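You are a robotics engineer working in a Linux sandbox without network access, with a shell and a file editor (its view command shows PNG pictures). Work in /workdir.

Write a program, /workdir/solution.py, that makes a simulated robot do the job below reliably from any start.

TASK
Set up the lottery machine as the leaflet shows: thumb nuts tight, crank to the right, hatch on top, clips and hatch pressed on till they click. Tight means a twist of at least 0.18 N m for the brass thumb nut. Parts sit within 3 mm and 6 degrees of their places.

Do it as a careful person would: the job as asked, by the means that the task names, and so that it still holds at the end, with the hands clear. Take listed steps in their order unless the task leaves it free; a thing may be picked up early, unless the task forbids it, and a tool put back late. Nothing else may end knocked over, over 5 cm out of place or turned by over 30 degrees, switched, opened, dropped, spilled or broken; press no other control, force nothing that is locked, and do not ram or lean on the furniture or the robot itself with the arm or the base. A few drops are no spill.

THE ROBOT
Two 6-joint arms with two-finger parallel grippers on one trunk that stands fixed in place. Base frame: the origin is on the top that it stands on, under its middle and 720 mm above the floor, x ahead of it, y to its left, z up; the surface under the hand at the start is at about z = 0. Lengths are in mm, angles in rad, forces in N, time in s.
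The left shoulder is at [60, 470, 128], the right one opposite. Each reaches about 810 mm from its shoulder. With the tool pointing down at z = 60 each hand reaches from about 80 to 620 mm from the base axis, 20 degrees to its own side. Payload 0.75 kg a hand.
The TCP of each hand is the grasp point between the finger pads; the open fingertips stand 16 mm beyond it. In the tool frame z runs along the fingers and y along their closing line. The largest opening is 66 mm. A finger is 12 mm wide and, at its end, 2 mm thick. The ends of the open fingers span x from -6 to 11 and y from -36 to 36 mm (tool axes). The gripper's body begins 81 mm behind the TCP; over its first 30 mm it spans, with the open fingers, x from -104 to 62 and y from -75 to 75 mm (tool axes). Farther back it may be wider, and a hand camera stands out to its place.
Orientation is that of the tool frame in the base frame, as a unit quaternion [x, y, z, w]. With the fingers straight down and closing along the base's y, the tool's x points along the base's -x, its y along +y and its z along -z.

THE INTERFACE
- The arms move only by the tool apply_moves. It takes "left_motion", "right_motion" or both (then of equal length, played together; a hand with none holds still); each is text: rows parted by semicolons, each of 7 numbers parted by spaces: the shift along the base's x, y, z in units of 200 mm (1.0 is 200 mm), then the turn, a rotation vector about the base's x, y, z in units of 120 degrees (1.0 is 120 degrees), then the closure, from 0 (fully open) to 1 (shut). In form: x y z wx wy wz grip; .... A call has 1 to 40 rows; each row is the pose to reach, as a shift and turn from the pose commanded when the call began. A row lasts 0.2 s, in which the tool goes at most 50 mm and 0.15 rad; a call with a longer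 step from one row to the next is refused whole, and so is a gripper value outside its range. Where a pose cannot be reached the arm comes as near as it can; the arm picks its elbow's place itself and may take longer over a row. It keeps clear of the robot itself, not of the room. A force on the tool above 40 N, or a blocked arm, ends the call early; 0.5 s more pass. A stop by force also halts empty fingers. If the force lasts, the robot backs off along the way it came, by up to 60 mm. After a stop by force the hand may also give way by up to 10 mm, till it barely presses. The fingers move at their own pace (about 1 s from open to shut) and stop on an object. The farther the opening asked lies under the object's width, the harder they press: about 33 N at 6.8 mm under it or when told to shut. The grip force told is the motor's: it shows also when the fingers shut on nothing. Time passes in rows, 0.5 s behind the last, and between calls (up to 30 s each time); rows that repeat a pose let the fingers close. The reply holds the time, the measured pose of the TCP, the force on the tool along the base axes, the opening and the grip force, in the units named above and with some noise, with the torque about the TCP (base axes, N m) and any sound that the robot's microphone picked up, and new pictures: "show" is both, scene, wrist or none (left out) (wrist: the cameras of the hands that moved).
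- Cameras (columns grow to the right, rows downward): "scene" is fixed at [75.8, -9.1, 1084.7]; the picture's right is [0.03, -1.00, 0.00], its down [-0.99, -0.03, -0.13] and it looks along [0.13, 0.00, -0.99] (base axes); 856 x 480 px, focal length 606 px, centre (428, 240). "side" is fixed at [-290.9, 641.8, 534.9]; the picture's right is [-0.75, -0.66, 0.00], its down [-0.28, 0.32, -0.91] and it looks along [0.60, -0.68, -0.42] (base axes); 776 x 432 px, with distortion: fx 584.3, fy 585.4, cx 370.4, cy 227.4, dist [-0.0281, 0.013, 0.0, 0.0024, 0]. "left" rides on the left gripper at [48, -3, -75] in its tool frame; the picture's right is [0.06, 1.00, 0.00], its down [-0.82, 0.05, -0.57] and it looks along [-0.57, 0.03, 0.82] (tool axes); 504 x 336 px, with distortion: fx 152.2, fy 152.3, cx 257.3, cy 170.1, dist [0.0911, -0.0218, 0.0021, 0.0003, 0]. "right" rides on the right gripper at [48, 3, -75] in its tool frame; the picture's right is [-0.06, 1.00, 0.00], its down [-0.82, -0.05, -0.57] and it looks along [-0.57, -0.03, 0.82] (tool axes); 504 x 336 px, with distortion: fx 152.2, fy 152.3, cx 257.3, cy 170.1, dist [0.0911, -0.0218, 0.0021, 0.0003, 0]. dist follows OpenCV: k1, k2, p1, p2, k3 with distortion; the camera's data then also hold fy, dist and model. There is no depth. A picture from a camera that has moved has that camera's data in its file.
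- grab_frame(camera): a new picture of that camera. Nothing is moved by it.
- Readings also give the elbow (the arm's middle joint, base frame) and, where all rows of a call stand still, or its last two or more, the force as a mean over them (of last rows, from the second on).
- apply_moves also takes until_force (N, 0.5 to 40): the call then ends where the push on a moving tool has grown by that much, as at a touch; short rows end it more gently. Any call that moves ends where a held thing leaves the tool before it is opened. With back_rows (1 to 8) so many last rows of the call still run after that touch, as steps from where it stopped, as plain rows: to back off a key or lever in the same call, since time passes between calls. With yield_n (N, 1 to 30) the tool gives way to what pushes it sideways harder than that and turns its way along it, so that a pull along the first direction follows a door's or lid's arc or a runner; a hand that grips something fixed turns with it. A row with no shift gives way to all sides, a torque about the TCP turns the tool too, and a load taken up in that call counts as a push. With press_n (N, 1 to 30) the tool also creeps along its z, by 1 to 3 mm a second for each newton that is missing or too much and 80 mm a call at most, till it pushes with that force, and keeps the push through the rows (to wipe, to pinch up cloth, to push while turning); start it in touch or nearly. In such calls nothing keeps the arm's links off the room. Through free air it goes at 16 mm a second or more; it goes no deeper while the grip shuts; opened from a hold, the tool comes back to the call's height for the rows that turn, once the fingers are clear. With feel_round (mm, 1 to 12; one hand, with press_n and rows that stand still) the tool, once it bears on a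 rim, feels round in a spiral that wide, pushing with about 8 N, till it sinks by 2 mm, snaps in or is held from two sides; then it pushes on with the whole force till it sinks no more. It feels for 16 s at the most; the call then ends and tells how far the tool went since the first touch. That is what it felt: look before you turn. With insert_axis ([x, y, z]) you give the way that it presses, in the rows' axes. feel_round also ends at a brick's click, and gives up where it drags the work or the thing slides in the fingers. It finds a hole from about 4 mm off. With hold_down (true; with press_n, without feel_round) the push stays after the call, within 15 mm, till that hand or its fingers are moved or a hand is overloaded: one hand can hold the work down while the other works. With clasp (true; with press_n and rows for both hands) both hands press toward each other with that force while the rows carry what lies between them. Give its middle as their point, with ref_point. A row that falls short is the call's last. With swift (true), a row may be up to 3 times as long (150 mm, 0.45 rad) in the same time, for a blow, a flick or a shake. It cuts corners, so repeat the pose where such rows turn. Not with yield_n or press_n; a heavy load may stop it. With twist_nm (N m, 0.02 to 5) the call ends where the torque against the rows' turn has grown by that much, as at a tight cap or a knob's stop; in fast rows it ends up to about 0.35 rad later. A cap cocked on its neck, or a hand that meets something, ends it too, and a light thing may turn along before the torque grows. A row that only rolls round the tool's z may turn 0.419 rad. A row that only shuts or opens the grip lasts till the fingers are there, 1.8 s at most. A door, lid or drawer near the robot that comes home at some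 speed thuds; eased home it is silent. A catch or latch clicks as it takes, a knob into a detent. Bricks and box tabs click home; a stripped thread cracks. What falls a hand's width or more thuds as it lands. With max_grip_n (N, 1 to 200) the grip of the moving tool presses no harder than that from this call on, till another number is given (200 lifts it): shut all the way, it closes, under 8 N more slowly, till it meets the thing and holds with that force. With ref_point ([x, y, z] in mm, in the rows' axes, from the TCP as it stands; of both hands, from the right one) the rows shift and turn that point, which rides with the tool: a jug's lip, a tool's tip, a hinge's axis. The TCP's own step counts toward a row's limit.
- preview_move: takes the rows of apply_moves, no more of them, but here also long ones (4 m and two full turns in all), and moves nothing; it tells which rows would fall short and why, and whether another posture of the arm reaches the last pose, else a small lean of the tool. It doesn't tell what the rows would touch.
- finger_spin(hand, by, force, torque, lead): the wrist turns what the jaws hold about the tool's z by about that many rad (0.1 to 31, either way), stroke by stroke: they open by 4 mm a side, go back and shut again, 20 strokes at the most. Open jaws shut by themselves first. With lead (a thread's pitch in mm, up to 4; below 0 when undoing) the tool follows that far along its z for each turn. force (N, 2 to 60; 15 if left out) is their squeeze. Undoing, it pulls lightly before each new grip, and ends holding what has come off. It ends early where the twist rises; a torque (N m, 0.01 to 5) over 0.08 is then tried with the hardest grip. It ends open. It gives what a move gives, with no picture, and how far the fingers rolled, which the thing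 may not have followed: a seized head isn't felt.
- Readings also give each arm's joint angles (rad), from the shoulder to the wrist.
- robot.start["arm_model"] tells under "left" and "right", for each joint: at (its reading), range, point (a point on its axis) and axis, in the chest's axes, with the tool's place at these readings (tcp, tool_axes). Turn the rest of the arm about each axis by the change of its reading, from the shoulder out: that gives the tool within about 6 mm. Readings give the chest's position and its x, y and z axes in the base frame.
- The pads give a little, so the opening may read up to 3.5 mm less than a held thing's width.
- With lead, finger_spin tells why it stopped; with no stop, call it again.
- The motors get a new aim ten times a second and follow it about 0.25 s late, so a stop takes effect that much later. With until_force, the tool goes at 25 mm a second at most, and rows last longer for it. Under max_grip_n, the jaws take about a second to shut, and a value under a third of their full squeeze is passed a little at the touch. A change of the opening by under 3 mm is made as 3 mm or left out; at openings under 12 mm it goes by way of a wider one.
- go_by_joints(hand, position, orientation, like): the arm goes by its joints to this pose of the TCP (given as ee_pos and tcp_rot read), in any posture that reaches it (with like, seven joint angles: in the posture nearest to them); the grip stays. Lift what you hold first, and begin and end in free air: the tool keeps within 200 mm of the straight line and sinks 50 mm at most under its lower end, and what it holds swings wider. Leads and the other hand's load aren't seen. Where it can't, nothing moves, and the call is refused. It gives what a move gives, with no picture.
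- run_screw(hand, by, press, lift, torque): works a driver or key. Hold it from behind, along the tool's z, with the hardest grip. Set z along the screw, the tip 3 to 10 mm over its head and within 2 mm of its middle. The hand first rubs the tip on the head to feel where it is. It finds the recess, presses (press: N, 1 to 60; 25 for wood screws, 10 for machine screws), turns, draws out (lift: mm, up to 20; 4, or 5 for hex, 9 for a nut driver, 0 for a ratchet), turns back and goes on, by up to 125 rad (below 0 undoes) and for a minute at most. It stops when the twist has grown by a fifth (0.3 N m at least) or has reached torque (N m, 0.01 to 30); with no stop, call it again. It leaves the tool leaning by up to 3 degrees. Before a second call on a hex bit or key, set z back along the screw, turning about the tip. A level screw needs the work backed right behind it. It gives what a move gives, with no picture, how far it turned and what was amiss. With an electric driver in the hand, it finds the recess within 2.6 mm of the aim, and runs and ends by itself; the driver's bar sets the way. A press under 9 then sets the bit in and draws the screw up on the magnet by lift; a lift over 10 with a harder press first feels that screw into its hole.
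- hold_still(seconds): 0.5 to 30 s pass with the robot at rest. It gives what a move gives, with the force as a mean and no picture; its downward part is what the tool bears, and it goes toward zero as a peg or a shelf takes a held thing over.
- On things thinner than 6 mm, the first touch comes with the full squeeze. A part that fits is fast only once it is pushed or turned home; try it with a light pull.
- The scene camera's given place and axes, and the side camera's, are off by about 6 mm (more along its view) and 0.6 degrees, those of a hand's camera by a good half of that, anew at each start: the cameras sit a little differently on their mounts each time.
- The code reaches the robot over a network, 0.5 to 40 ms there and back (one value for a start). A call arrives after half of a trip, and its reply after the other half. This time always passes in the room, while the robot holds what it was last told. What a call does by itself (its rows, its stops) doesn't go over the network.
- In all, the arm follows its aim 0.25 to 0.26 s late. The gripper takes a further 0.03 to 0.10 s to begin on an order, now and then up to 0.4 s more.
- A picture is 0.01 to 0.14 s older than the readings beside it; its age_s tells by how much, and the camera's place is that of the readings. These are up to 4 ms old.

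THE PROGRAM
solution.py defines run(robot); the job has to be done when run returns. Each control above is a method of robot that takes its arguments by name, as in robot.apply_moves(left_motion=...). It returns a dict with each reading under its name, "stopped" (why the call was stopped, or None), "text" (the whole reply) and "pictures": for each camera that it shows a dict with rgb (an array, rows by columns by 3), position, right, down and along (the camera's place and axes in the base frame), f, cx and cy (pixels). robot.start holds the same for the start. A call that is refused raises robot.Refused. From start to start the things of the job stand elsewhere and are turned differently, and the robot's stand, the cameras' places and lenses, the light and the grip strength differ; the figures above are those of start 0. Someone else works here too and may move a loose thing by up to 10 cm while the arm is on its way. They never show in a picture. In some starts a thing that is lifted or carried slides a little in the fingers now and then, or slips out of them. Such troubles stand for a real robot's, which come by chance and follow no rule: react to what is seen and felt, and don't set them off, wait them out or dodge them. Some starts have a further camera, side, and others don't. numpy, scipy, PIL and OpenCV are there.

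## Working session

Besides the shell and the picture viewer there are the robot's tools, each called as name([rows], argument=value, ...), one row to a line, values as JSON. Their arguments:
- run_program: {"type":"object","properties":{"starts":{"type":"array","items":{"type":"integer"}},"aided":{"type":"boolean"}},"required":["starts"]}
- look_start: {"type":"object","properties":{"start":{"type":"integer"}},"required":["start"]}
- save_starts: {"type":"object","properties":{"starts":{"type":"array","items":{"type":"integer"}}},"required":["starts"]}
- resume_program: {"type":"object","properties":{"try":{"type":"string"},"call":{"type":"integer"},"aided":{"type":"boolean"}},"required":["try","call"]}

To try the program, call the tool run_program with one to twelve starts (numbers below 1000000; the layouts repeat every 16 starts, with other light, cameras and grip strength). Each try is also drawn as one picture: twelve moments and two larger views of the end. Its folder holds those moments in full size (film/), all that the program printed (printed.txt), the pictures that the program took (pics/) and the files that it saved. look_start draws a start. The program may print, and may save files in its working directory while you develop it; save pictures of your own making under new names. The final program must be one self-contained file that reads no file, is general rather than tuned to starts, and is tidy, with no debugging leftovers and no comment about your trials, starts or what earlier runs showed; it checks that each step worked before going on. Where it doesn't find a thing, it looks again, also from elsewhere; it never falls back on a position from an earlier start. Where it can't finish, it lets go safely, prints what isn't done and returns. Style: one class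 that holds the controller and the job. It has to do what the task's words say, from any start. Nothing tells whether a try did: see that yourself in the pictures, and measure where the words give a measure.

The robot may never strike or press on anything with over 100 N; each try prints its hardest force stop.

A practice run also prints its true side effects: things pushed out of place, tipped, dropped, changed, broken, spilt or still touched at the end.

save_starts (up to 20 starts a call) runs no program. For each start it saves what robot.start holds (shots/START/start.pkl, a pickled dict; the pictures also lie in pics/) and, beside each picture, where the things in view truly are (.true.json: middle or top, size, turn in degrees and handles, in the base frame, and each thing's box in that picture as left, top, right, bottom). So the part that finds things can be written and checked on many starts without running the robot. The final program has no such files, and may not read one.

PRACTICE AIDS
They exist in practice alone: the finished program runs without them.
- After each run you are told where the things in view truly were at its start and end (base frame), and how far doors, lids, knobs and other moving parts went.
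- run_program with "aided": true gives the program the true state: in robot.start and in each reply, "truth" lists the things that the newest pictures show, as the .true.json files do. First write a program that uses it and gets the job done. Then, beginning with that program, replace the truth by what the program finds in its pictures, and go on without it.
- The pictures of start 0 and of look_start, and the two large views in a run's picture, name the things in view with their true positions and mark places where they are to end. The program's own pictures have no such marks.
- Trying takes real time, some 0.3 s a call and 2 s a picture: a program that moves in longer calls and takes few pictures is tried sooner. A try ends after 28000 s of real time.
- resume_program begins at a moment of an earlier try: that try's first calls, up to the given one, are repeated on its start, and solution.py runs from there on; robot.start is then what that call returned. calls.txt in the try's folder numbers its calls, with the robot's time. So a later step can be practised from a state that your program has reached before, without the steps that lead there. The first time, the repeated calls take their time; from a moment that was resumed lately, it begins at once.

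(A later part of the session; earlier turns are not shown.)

```bash
cd /workdir; grep -v '^   see\|^     roll\|^   spot\|^   down' runs/028_start48/log.txt | cut -c1-220; echo; grep -v '^   see\|^     roll\|^   down\|^  nut' runs/028_start49/log.txt | cut -c1-220 | tail -50
```

```text
calibrated left True [-0.   0.5  0.1  3.4  1.2  0.4] [-8.4 13.9  1.3]
calibrated right True [ 0.9  0.3 -0.2 -3.8 -0.8  1.9] [-11.7  24.4  -2.1]
== survey done at call 45, t=159.9, cpu=41
  plan upright [376. 160.   6.   0.  -1.  92.] left lean 20 cost 0.9 final 0.4s
  SITS upright [0.3 0.4 1.3 0.2 1.1 0.3] [('upright', [335.0, 6.0, 85.0], 87.0, 0), ('upright', [380.0, -278.0, 71.0], -90.0, 0), ('ry drum', [362.0, 299.0, 78.0], -90.0, 0), ('m hatch', [240.0, 250.0, 22.0], -90.0, 0)]
== upright done at call 73, t=216.1, cpu=52
  plan upright [ 377. -259.   -0.    0.    0.  -90.] right lean 0 cost 0.2 final 0.3s
  SITS upright [ 0.7 -0.4 -0.5 -0.3  0.4 -0.1] [('upright', [335.0, 6.0, 85.0], 87.0, 0), ('upright', [327.0, -131.0, 85.0], -93.0, 0), ('ry drum', [362.0, 299.0, 78.0], -90.0, 0), ('m hatch', [240.0, 250.0, 22.0], -90.0
== upright done at call 99, t=261.9, cpu=57
  plan nut [242. 140.   0.   0.   0.   0.] left lean 0 cost 2.6 final 0.1s
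  nut 136 up 5.5 miss 3.1 [([336.0, 23.0, 44.0], -137.0)]
  nut 146 up 5.4 miss 3.9 [([336.0, 23.0, 44.0], 133.0)]
  nut 159 up 5.2 miss 2.4 [([336.0, 23.0, 44.0], 87.0)]
  nut 166 up 5.1 miss 1.7 [([336.0, 23.0, 44.0], 43.0)]
  nut 178 up 4.3 miss 0.2 [([336.0, 23.0, 43.0], 86.0)]
  nut 191 up 3.6 miss 1.6 [([336.0, 23.0, 42.0], 132.0)]
  nut 203 up 3.2 miss 0.6 [([336.0, 23.0, 41.0], 176.0)]
  nut 215 up 1.9 miss 0.2 [([336.0, 23.0, 40.0], -139.0)]
  nut 228 up 1.3 miss 1.1 [([336.0, 23.0, 40.0], -94.0)]
  nut 238 up 0.6 miss 2.0 [([336.0, 23.0, 39.0], 86.0)]
  nut 246 up 0.2 miss 1.1 [([336.0, 23.0, 39.0], -4.0)]
  nut 254 up 0.5 miss 2.5 [([336.0, 23.0, 39.0], -94.0)]
  nut 261 up 0.5 miss 1.1 [([337.0, 23.0, 38.0], -138.0)]
  TIGHT running 0.13
== nut done at call 277, t=560.9, cpu=63
   call 279 ['every row is in reach: ']
  plan nut [ 182. -234.   -0.    0.   -0.    0.] right lean 0 cost 2.8 final 0.1s
  nut 306 up 5.5 miss 2.9 [([326.0, -149.0, 44.0], -29.0)]
  nut 314 up 6.1 miss 3.5 [([326.0, -149.0, 44.0], -77.0)]
  nut 334 up 4.8 miss 2.3 [([326.0, -149.0, 43.0], -33.0)]
  nut 347 up 3.6 miss 1.7 [([326.0, -149.0, 43.0], -2.0)]
  nut 354 up 3.1 miss 0.4 [([326.0, -149.0, 42.0], 177.0)]
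  nut 365 up 2.5 miss 0.4 [([326.0, -149.0, 41.0], -93.0)]
  nut 378 up 2.3 miss 0.6 [([326.0, -149.0, 40.0], -49.0)]
  nut 388 up 1.3 miss 0.4 [([326.0, -149.0, 40.0], -3.0)]
  nut 393 up 1.4 miss 0.4 [([326.0, -149.0, 39.0], -48.0)]
  nut 401 up 0.3 miss 0.7 [([324.0, -149.0, 39.0], 177.0)]
  nut 412 up 0.3 miss 1.2 [([323.0, -149.0, 39.0], -30.0)]
  TIGHT running 0.16
== nut done at call 432, t=839.3, cpu=69
   call 434 ['every row is in reach: ']
  plan dish [ 250. -267.    0.   -0.   -0.   95.] right lean 10 cost 2.4 final 0.2s
  SITS dish [-0.6 -0.5  1.2 -0.9  0.2  0.1] [('upright', [336.0, 4.0, 85.0], 85.0, 0), ('upright', [325.0, -130.0, 85.0], -95.0, 0), ('ry drum', [362.0, 299.0, 78.0], -90.0, 0), ('ll dish', [233.0, -55.0, 33.0], -94.0, 0
== dish done at call 455, t=877.9, cpu=73
  plan drum [360. 342.   0.   0.   0. -90.] left lean 49 cost 5.7 final 0.2s
   drum tilt -3.1 [('ry drum', [329.0, -83.0, 134.0], -95.0, 4)]
  SITS drum [-0.7 -2.7  0.1 -3.1  0.  -0.2] [('upright', [336.0, 4.0, 85.0], 85.0, 0), ('upright', [325.0, -130.0, 85.0], -95.0, 0), ('ry drum', [329.0, -83.0, 134.0], -95.0, 4), ('m hatch', [240.0, 250.0, 22.0], -90.0, 
== drum done at call 499, t=954.6, cpu=77
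  plan clip [239. 200.   8.   0.  -0.  91.] left lean 20 cost 1.2 final 0.2s
   call 528 ['heard: snap']
  pressed True steps 4
  SITS NOT clip [-0.7  0.4 -2.5 -0.5 -2.2 -0. ] [('upright', [336.0, 4.0, 85.0], 85.0, 0), ('upright', [325.0, -130.0, 85.0], -95.0, 0), ('ry drum', [329.0, -84.0, 134.0], -95.0, 8), ('le clip', [334.0, -24.0, 150.0], 85
== clip done at call 532, t=1011.6, cpu=79
   call 534 ["right hand would fall short: row 3 (row 3: the arm would meet the robot's body; short by 27.0 mm and 0.0 rad; no clear posture reaches the last pose from here; it does with the tool turned by [-0.175, 0.192
   call 535 ["right hand would fall short: row 3 (row 3: the arm would meet the robot's body; short by 12.0 mm and 0.0 rad; no clear posture reaches the last pose from here; it does with the tool turned by [-0.262, 0.0, 
   call 536 ["right hand would fall short: row 3 (row 3: the arm would meet the robot's body; short by 24.0 mm and 0.0 rad; no clear posture reaches the last pose from here; it does with the tool turned by [0.0, 0.244, -
   call 537 ["right hand would fall short: row 3 (row 3: the arm would meet the robot's body; short by 10.0 mm and 0.0 rad; no clear posture reaches the last pose from here; it does with the tool turned by [0.0, 0.227, -
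   call 538 ['every row is in reach: ']
  plan clip [ 197. -366.    0.   -0.    0.   90.] right lean 40 cost 2.7 final 0.2s
   call 570 ['heard: snap']
  pressed True steps 5
  SITS clip [-0.2 -0.3 -2.1  0.5 -0.5  0.3] [('upright', [337.0, 4.0, 85.0], 85.0, 0), ('upright', [325.0, -130.0, 85.0], -95.0, 0), ('ry drum', [329.0, -84.0, 134.0], -95.0, 11), ('le clip', [334.0, -24.0, 150.0], 85.0,
== clip done at call 574, t=1076.7, cpu=83
   drum tilt -10.9 [('ry drum', [329.0, -84.0, 134.0], -95.0, 11)]
   drum tilt -10.6 [('ry drum', [329.0, -84.0, 134.0], -95.0, 11)]
   drum tilt -1.4 [('ry drum', [329.0, -83.0, 134.0], -95.0, 2)]
== drum done at call 591, t=1112.6, cpu=84
   call 593 ['every row is in reach: ']
  plan hatch [233. 270.   8.   0.  -0.   0.] left lean 29 cost 2.3 final 0.3s
   drum tilt -1.9 [('ry drum', [329.0, -83.0, 134.0], -95.0, 2)]
   drum tilt -1.8 [('ry drum', [329.0, -83.0, 134.0], -95.0, 2)]
   call 619 ['heard: snap']
  pressed True steps 6
   drum tilt -5.3 [('ry drum', [329.0, -84.0, 134.0], -95.0, 6)]
  SITS hatch [-0.2  0.4 -0.  -1.7 -0.6 -0.8] [('upright', [337.0, 4.0, 85.0], 85.0, 0), ('upright', [325.0, -130.0, 85.0], -95.0, 0), ('ry drum', [329.0, -84.0, 134.0], -95.0, 6), ('m hatch', [339.0, -64.0, 210.0], 61.0,
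== hatch done at call 623, t=1165.7, cpu=87
  plan sign [ 382. -381.    0.    0.   -0.   91.] right lean 20 cost 1.5 final 0.2s
  SITS sign [-2.3  1.3 -0.5  0.3  1.  -0.4] [('upright', [337.0, 4.0, 85.0], 85.0, 0), ('upright', [325.0, -130.0, 85.0], -95.0, 0), ('ry drum', [329.0, -84.0, 134.0], -95.0, 11), ('ze sign', [244.0, 34.0, 92.0], -95.0, 
== sign done at call 651, t=1219.3, cpu=91
   call 653 ['every row is in reach: ']
  plan bell [195. 344.   1.   2. -14.  -0.] left lean 30 cost 1.7 final 0.8s
  SITS bell [ 1.5  2.4  0.1  0.4 -0.3  0.1] [('upright', [337.0, 4.0, 85.0], 85.0, 0), ('upright', [325.0, -130.0, 85.0], -95.0, 0), ('ry drum', [329.0, -84.0, 134.0], -95.0, 12), ('nd bell', [231.0, -142.0, 69.0], -135.
== bell done at call 687, t=1287.2, cpu=94
   drum tilt -11.3 [('ry drum', [329.0, -84.0, 134.0], -95.0, 12)]
   drum tilt -11.6 [('ry drum', [329.0, -84.0, 134.0], -95.0, 12)]
   drum tilt -10.5 [('ry drum', [329.0, -83.0, 134.0], -95.0, 11)]
   drum tilt -10.6 [('ry drum', [329.0, -83.0, 134.0], -95.0, 11)]
   drum tilt -1.8 [('ry drum', [329.0, -84.0, 134.0], -95.0, 2)]
== drum done at call 721, t=1356.5, cpu=96
END upright[-68  40  85] y-180 t0 upright[67 40 85] y0 t0 drum[ 21  40 134] y0 t2 dish[  0 -58  33] y1 t0 sign[-90 -55  92] y0 t0 bell[ 87 -53  69] y-40 t0 nut[-87  40  38] y-51 t0 clip[-40  40 150] y-180 t0 nut[86 40 39

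  plan drum [356. 336.  -0.   0.   0. 160.] left lean 60 cost 6.1 final 0.2s
   spot 412 drum q 0.58 by [-0.3 -1.7  8.7 -0.3 -0.2 -0.1]
drum: the left hand did not get through
  RECOVER drum 417
  recovered 436 [('upright', [331.0, 0.0, 85.0], 92.0, 0), ('upright', [336.0, -135.0, 85.0], -88.0, 0), ('ry drum', [375.0, 308.0, 107.0], -40.0, 1), ('m hatch', [240.0, 250.0, 22.0], -90.0, 0)]
   spot 437 drum q 0.59 by [-0.1  1.8 -8.6 -0.   0.1 -0.3]
  plan drum [355. 337.  -0.   0.   0. -40.] left lean 60 cost 6.1 final 0.2s
   spot 439 drum q 0.61 by [-1.8 -1.7  7.8  0.1 -0.4  0.2]
drum: the left hand did not get through
  RECOVER drum 445
  recovered 462 [('upright', [331.0, 0.0, 85.0], 92.0, 0), ('upright', [336.0, -135.0, 85.0], -88.0, 0), ('ry drum', [340.0, 329.0, 109.0], 159.0, 1), ('m hatch', [240.0, 250.0, 22.0], -90.0, 0)]
   spot 463 drum q 0.60 by [ 0.4  2.4 -8.8  0.4 -0.   0.3]
  plan drum [355. 336.  -0.   0.   0. 160.] left lean 60 cost 6.1 final 0.2s
   spot 465 drum q 0.57 by [-0.3 -2.   8.7 -0.4 -0.2 -0.2]
drum: the left hand did not get through
  RECOVER drum 471
  recovered 488 [('upright', [331.0, 0.0, 85.0], 92.0, 0), ('upright', [336.0, -135.0, 85.0], -88.0, 0), ('ry drum', [344.0, 334.0, 109.0], 139.0, 1), ('m hatch', [240.0, 250.0, 22.0], -90.0, 0)]
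  plan drum [354. 332.   9.   0.   1. 140.] left lean 60 cost 6.1 final 0.2s
   spot 491 drum q 0.57 by [ 0.3  0.8 -0.3  0.2 -0.2  0.1]
drum: the left hand did not get through
  RECOVER drum 496
  recovered 512 [('upright', [331.0, 0.0, 85.0], 92.0, 0), ('upright', [336.0, -135.0, 85.0], -88.0, 0), ('ry drum', [342.0, 333.0, 110.0], 140.0, 1), ('m hatch', [240.0, 250.0, 22.0], -90.0, 0)]
   spot 513 hatch q 0.58 by [ 1.8  2.2 -8.   0.   0.  -0. ]
   spot 513 bell q 0.57 by [-1.6 -2.8  8.   0.  -0.  -0. ]
  plan drum [355. 334.   9.  -0.  -0. 140.] left lean 60 cost 6.1 final 0.2s
   spot 515 drum q 0.54 by [ 0.5  1.  -0.6 -0.2  0.2  0.1]
drum: the left hand did not get through
  RECOVER drum 520
   spot 524 hatch q 0.57 by [-1.8 -2.2  8.   0.   0.  -0. ]
   spot 524 bell q 0.57 by [ 1.7  2.7 -8.  -0.   0.   0. ]
  recovered 539 [('upright', [331.0, 0.0, 85.0], 92.0, 0), ('upright', [336.0, -135.0, 85.0], -88.0, 0), ('ry drum', [343.0, 333.0, 107.0], 139.0, 1), ('m hatch', [240.0, 250.0, 22.0], -90.0, 0)]
  plan drum [355. 333.   9.  -0.   0. 140.] left lean 60 cost 6.1 final 0.2s
   spot 542 drum q 0.54 by [ 0.6  1.1 -0.2 -0.1  0.3  0. ]
drum: the left hand did not get through
  RECOVER drum 547
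   spot 551 hatch q 0.57 by [ 1.8  2.  -8.   0.   0.   0. ]
  recovered 563 [('upright', [331.0, 0.0, 85.0], 92.0, 0), ('upright', [336.0, -135.0, 85.0], -88.0, 0), ('ry drum', [344.0, 334.0, 106.0], 139.0, 1), ('m hatch', [240.0, 250.0, 22.0], -90.0, 0)]
   spot 564 hatch q 0.57 by [-1.8 -2.   8.  -0.  -0.   0. ]
  plan drum [356. 335.   9.  -0.  -0. 140.] left lean 60 cost 6.1 final 0.2s
   spot 566 drum q 0.56 by [ 0.5  1.1 -0.4 -0.2  0.5  0.1]
drum: the left hand did not get through
  RECOVER drum 571
  recovered 588 [('upright', [331.0, 0.0, 85.0], 92.0, 0), ('upright', [336.0, -135.0, 85.0], -88.0, 0), ('ry drum', [374.0, 306.0, 105.0], -40.0, 1), ('m hatch', [240.0, 250.0, 22.0], -90.0, 0)]
   spot 589 drum q 0.59 by [-0.2  1.5 -8.7  0.3  0.1 -0.2]
  plan drum [356. 336.  -0.   0.   0. -40.] left lean 60 cost 6.1 final 0.2s
   spot 591 drum q 0.61 by [-1.6 -2.   7.7 -0.1 -0.4  0.2]
drum: the left hand did not get through
== drum FAILED at call 597, t=1258.7, cpu=165
Not done: drum, clip, clip, drum, hatch, sign, bell, drum
END upright[-68  40  85] y-180 t0 upright[67 41 85] y0 t0 drum[-631  106  262] y178 t59 dish[  0 -58  33] y0 t0 sign[334  80  78] y-2 t0 bell[-436  -67   55] y-100 t0 nut[-86  40  39] y-61 t0 clip[-251  -39   18] y-2 t0 
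```

View /workdir/runs/028_start48/film.png

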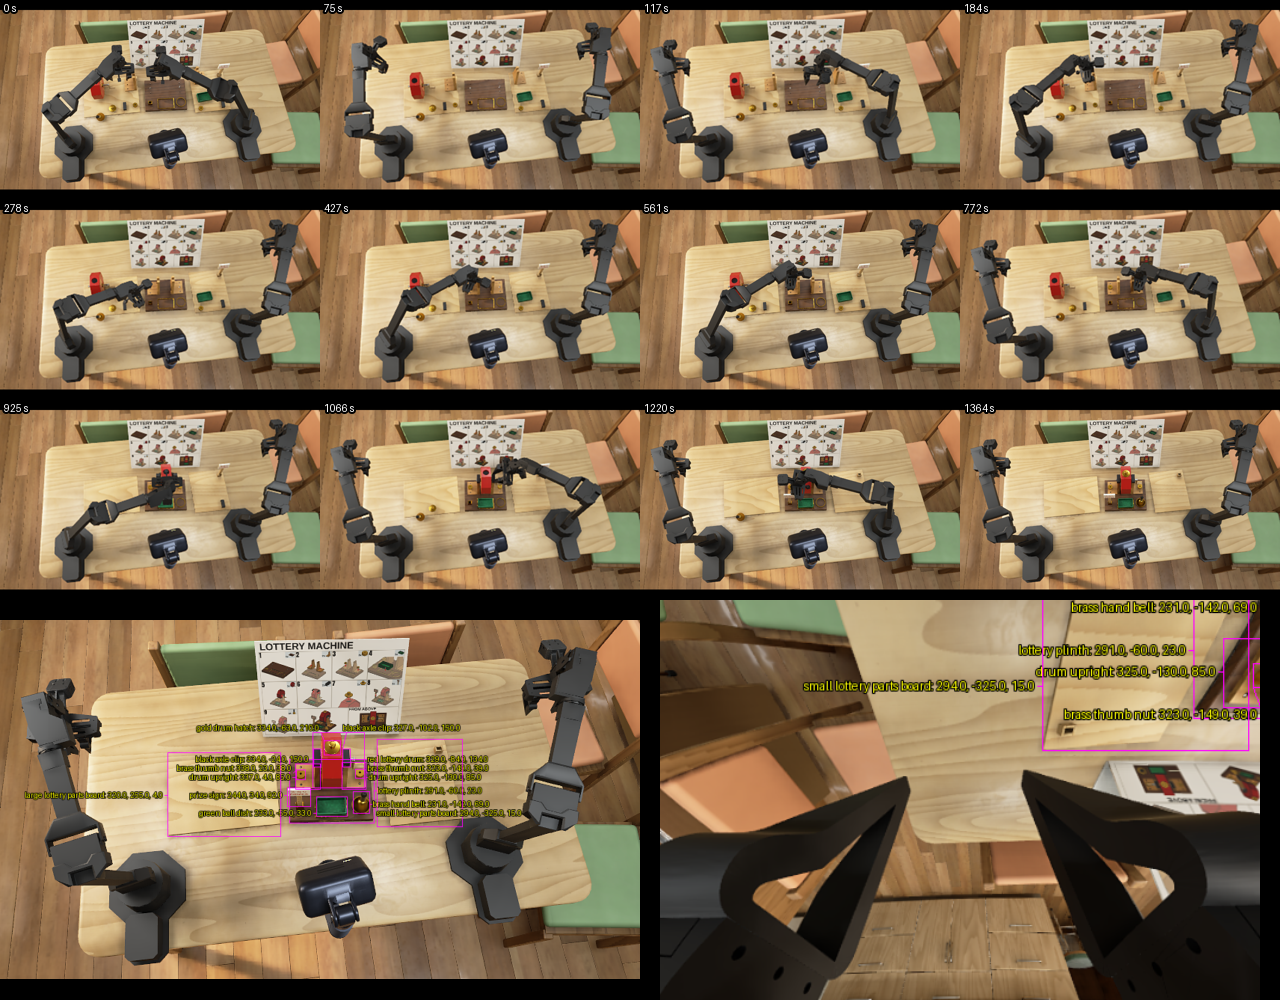

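```bash
cd /workdir; ls -la --time-style=full-iso runs/028_start48/{solution.py,state_45.pkl,state_721.pkl,film.png} | cut -c30-; sed -n '/== bell done/,$p' runs/028_start48/log.txt | cut -c1-150 | head -40; sed -n '/plan nut/,/TIGHT/p' runs/028_start48/log.txt | grep -v '^   see' | cut -c1-110 | awk '/TIGHT/{print; exit} {print}' | head -90
```

```text
906 1970-01-01 00:00:00.000000000 +0000 runs/028_start48/film.png
591 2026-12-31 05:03:26.325110736 +0000 runs/028_start48/solution.py
436 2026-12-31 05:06:58.962895726 +0000 runs/028_start48/state_45.pkl
511 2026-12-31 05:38:22.989387956 +0000 runs/028_start48/state_721.pkl
== bell done at call 687, t=1287.2, cpu=94
   see 691 plinth score 0.70 n 219 change [-0.6 -0.1 -0.3 -0.1  0.  -0.2]
   see 691 drum score 0.62 n 314 change [ 0.6  1.2  0.  -6.  -0.1  0.2]
   drum tilt -11.3 [('ry drum', [329.0, -84.0, 134.0], -95.0, 12)]
   see 693 drum score 0.64 n 284 change [-0.  -0.5 -0.1 -0.2 -0.   0.1]
   drum tilt -11.6 [('ry drum', [329.0, -84.0, 134.0], -95.0, 12)]
   see 699 drum* score 0.54 n 260 change [-0.2  0.1 -0.1 -0.1  0.1  0.1]
   see 699 plinth score 0.82 n 133 change [-0.5 -0.4 -0.2 -0.1  0.  -0. ]
   see 701 drum* score 0.53 n 260 change [ 0.3  0.   0.1  0.1 -0.2 -0. ]
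   see 701 plinth score 0.76 n 153 change [ 0.1  0.5 -0.3 -0.   0.   0. ]
   see 706 plinth score 0.70 n 193 change [ 1.  -0.6 -0.6 -0.1  0.2 -0.1]
   see 706 drum score 0.62 n 295 change [-1.1  0.9 -0.3 -8.2  0.  -0.1]
   drum tilt -10.5 [('ry drum', [329.0, -83.0, 134.0], -95.0, 11)]
   see 708 drum score 0.61 n 276 change [-0.3 -0.2  0.4 -0.  -0.   0.1]
   drum tilt -10.6 [('ry drum', [329.0, -83.0, 134.0], -95.0, 11)]
   see 714 drum* score 0.55 n 265 change [ 0.6 -1.  -0.2  0.1  0.3  0. ]
   see 714 plinth score 0.76 n 115 change [-0.7  0.2 -0.6  0.  -0.   0. ]
   see 716 drum* score 0.52 n 264 change [-0.3 -0.1 -0.  -0.2  0.1  0.2]
   see 716 plinth score 0.74 n 103 change [ 0.3 -0.2 -0.7 -0.   0.   0.1]
   see 721 plinth score 0.72 n 239 change [ 0.1  0.9 -0.3 -0.1  0.1 -0. ]
   see 721 drum score 0.61 n 288 change [-0.3 -0.6 -0.3  0.3  0.  -0. ]
   drum tilt -1.8 [('ry drum', [329.0, -84.0, 134.0], -95.0, 2)]
== drum done at call 721, t=1356.5, cpu=96
END upright[-68  40  85] y-180 t0 upright[67 40 85] y0 t0 drum[ 21  40 134] y0 t2 dish[  0 -58  33] y1 t0 sign[-90 -55  92] y0 t0 bell[ 87 -53  69] y-
  plan nut [242. 140.   0.   0.   0.   0.] left lean 0 cost 2.6 final 0.1s
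   spot 103 nut q 0.54 by [-5.7 -1.   7.8  0.   0.   0. ]
   spot 105 nut q 0.55 by [ 0.3 -0.2  0.1  0.  -0.  -0. ]
   down 123 [1.1 0.6 8. ] F [ 2.1 -2.8  4.2] w 24.3
     roll 124 -23.00 twist 0.34 [326.3  44.   40.6] w 24.3 32.9
  nut 136 up 5.5 miss 3.1 [([336.0, 23.0, 44.0], -137.0)]
     roll 137 0 twist 0.15 [0.8 0.7 2.3] w 24.3 18.0
     roll 138 0 twist 0.14 [1.1 0.5 2.2] w 33.2 0.0
     roll 139 0 twist 0.13 [1.4 1.4 2.3] w 24.3 15.1
     roll 140 0 twist 0.14 [1.1 1.5 2.2] w 33.5 0.0
  nut 146 up 5.4 miss 3.9 [([336.0, 23.0, 44.0], 133.0)]
     roll 147 0 twist 0.12 [ 1.5  1.7 -3.9] w 24.3 15.8
     roll 148 0 twist 0.03 [ 1.   2.1 -3.8] w 33.5 0.1
  nut 159 up 5.2 miss 2.4 [([336.0, 23.0, 44.0], 87.0)]
     roll 160 0 twist 0.12 [ 1.8  2.3 -0.6] w 24.3 15.3
  nut 166 up 5.1 miss 1.7 [([336.0, 23.0, 44.0], 43.0)]
     roll 167 0 twist 0.14 [ 1.2  1.1 -1.3] w 24.3 18.1
     roll 168 0 twist 0.18 [ 0.9  0.6 -1.2] w 24.3 15.4
     roll 169 0 twist 0.12 [ 0.8 -0.1 -1.2] w 24.3 15.5
     roll 170 0 twist 0.14 [ 0.6 -0.5 -1.5] w 24.3 15.0
     roll 171 0 twist 0.12 [ 1.1  1.  -1.4] w 24.3 15.2
     roll 172 0 twist 0.18 [ 0.8  0.5 -1.3] w 24.3 15.7
     roll 173 0 twist 0.12 [ 1.   0.8 -1.2] w 24.3 15.6
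  nut 178 up 4.3 miss 0.2 [([336.0, 23.0, 43.0], 86.0)]
     roll 179 0 twist 0.10 [ 1.1  0.  -0.1] w 24.3 15.6
     roll 180 0 twist 0.11 [ 1.2  0.3 -0.2] w 24.3 17.9
     roll 181 0 twist 0.17 [ 1.1  0.  -0.2] w 24.3 15.5
     roll 182 0 twist 0.10 [ 0.9 -0.3 -0.3] w 24.3 18.3
     roll 183 0 twist 0.17 [ 0.8 -0.6  0.5] w 24.3 15.4
     roll 184 0 twist 0.14 [ 0.9 -0.3  0.3] w 24.3 18.0
     roll 185 0 twist 0.09 [ 1.5  0.6 -0. ] w 24.3 15.7
  nut 191 up 3.6 miss 1.6 [([336.0, 23.0, 42.0], 132.0)]
     roll 192 0 twist 0.19 [ 0.1 -1.   1.1] w 24.3 15.2
     roll 193 0 twist 0.11 [ 0.2 -0.8  0.3] w 24.3 17.7
     roll 194 0 twist 0.11 [ 0.3 -0.7  0.2] w 24.3 15.8
     roll 195 0 twist 0.15 [1.  0.8 0.5] w 24.3 14.7
     roll 196 0 twist 0.15 [1.  0.8 0.4] w 24.3 15.1
     roll 197 0 twist 0.13 [0.9 0.6 0.4] w 24.3 17.6
     roll 198 0 twist 0.14 [0.9 0.6 0.4] w 24.3 18.5
  nut 203 up 3.2 miss 0.6 [([336.0, 23.0, 41.0], 176.0)]
     roll 204 0 twist 0.09 [ 0.4 -0.6  1.7] w 24.3 18.6
     roll 205 0 twist 0.15 [ 0.5 -0.9  0.9] w 24.3 15.3
     roll 206 0 twist 0.13 [ 0.6 -0.7  0.7] w 24.3 15.4
     roll 207 0 twist 0.12 [0.9 0.3 0.9] w 24.3 15.8
     roll 208 0 twist 0.16 [ 0.7 -0.2  1.1] w 24.3 15.2
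     roll 209 0 twist 0.17 [ 0.8 -0.   1. ] w 24.3 15.4
     roll 210 0 twist 0.14 [ 0.5 -0.7  0.6] w 24.3 15.4
  nut 215 up 1.9 miss 0.2 [([336.0, 23.0, 40.0], -139.0)]
     roll 216 0 twist 0.05 [ 1.3  0.9 -0.3] w 24.3 15.0
     roll 217 0 twist 0.07 [ 1.4  1.  -0.3] w 24.3 15.2
     roll 218 0 twist 0.15 [ 1.3  1.1 -0.3] w 24.3 15.7
     roll 219 0 twist 0.17 [ 1.2  0.3 -0.2] w 24.3 15.8
     roll 220 0 twist 0.11 [ 1.2  0.5 -0.3] w 24.3 14.8
     roll 221 0 twist 0.11 [ 1.  -0.2 -0.3] w 24.3 15.9
     roll 222 0 twist 0.16 [ 1.2  0.6 -0.6] w 24.3 14.7
  nut 228 up 1.3 miss 1.1 [([336.0, 23.0, 40.0], -94.0)]
     roll 229 0 twist 0.11 [ 0.7 -0.3  0.2] w 24.3 15.5
     roll 230 0 twist 0.13 [1.  0.2 0.2] w 24.3 15.5
     roll 231 0 twist 0.10 [ 1.  -0.   0.1] w 24.3 15.3
     roll 232 0 twist 0.14 [1.6 1.6 0.1] w 24.3 15.7
  nut 238 up 0.6 miss 2.0 [([336.0, 23.0, 39.0], 86.0)]
     roll 239 0 twist 0.13 [1.2 1.2 1.4] w 24.3 15.3
     roll 240 0 twist 0.11 [1.4 1.5 1.9] w 24.3 18.1
  nut 246 up 0.2 miss 1.1 [([336.0, 23.0, 39.0], -4.0)]
     roll 247 0 twist 0.14 [1.2 1.  0.1] w 24.3 15.6
     roll 248 0 twist 0.18 [1.9 2.3 0.4] w 24.3 15.3
  nut 254 up 0.5 miss 2.5 [([336.0, 23.0, 39.0], -94.0)]
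     roll 255 0 twist 0.36 [ 1.2 -0.4  0.8] w 24.3 15.1
  nut 261 up 0.5 miss 1.1 [([337.0, 23.0, 38.0], -138.0)]
     roll 263 1.40 twist 0.29 [ 0.2 -0.2 -0.1] w 24.3 33.4
     roll 264 0.60 twist 0.30 [ 0.3 -0.2 -0.1] w 24.3 32.9
     roll 265 0.60 twist 0.31 [ 0.3 -0.2 -0.1] w 24.3 33.3
     roll 266 0.60 twist 0.34 [ 0.4 -0.1 -0.1] w 24.3 32.7
     roll 267 0.60 twist 0.35 [ 0.4 -0.1 -0.1] w 24.3 33.1
     roll 268 0.60 twist 0.35 [ 0.4 -0.1 -0.1] w 24.3 33.3
     roll 269 0.60 twist 0.33 [ 0.4 -0.  -0.1] w 24.3 32.7
     roll 270 0.60 twist 0.32 [ 0.4 -0.  -0.1] w 24.3 32.5
     roll 271 0.60 twist 0.34 [ 0.4 -0.  -0.1] w 24.3 33.1
     roll 272 0.60 twist 0.37 [ 0.4 -0.  -0.1] w 24.3 33.0
     roll 273 0.60 twist 0.43 [ 0.5  0.  -0. ] w 24.3 32.9
     roll 274 -1 twist -0.07 [0.5 0.5 0.1] w 36.5 0.1
  TIGHT running 0.13
```

```bash
cd /workdir; ls; ls src dev; wc -l src/*.py; cat mk
```

```text
dev
mk
pics
runs
shots
solution.py
src
start0
tmp
dev:
a_geo.py
bundle.py
c_vision.py
col1.py
col2.py
col3.py
col4.py
crop.py
d1.py
d2.py
d3.py
d4.py
d5.py
d6.py
d7.py
data.py
dump.py
e1.py
e2.py
e3.py
e4.py
e5.py
e6.py
f1.py
f2.py
f3.py
fake.py
k1.py
k2.py
k3.py
mont.py
old
p1.py
p2.py
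p3.py
r.py
reg.py
shapes1.py
show.py
t3.py
t4.py
tools.py
x1.py
x2.py
x3.py
x4.py
xlib.py

src:
a_geo.py
b_shapes.py
c_vision.py
d_arm.py
e_kit.py
f_motion.py
g_sight.py
h_plan.py
i_steps.py
z_dev.py
  239 src/a_geo.py
  163 src/b_shapes.py
  272 src/c_vision.py
   54 src/d_arm.py
   87 src/e_kit.py
  234 src/f_motion.py
  259 src/g_sight.py
  145 src/h_plan.py
  361 src/i_steps.py
   71 src/z_dev.py
 1885 total
#!/bin/bash
# dev build: ./mk dev/x1.py
cd /workdir; cat src/[a-y]_*.py src/z_dev.py "$@" > solution.py; python3 -c "import solution" 
```

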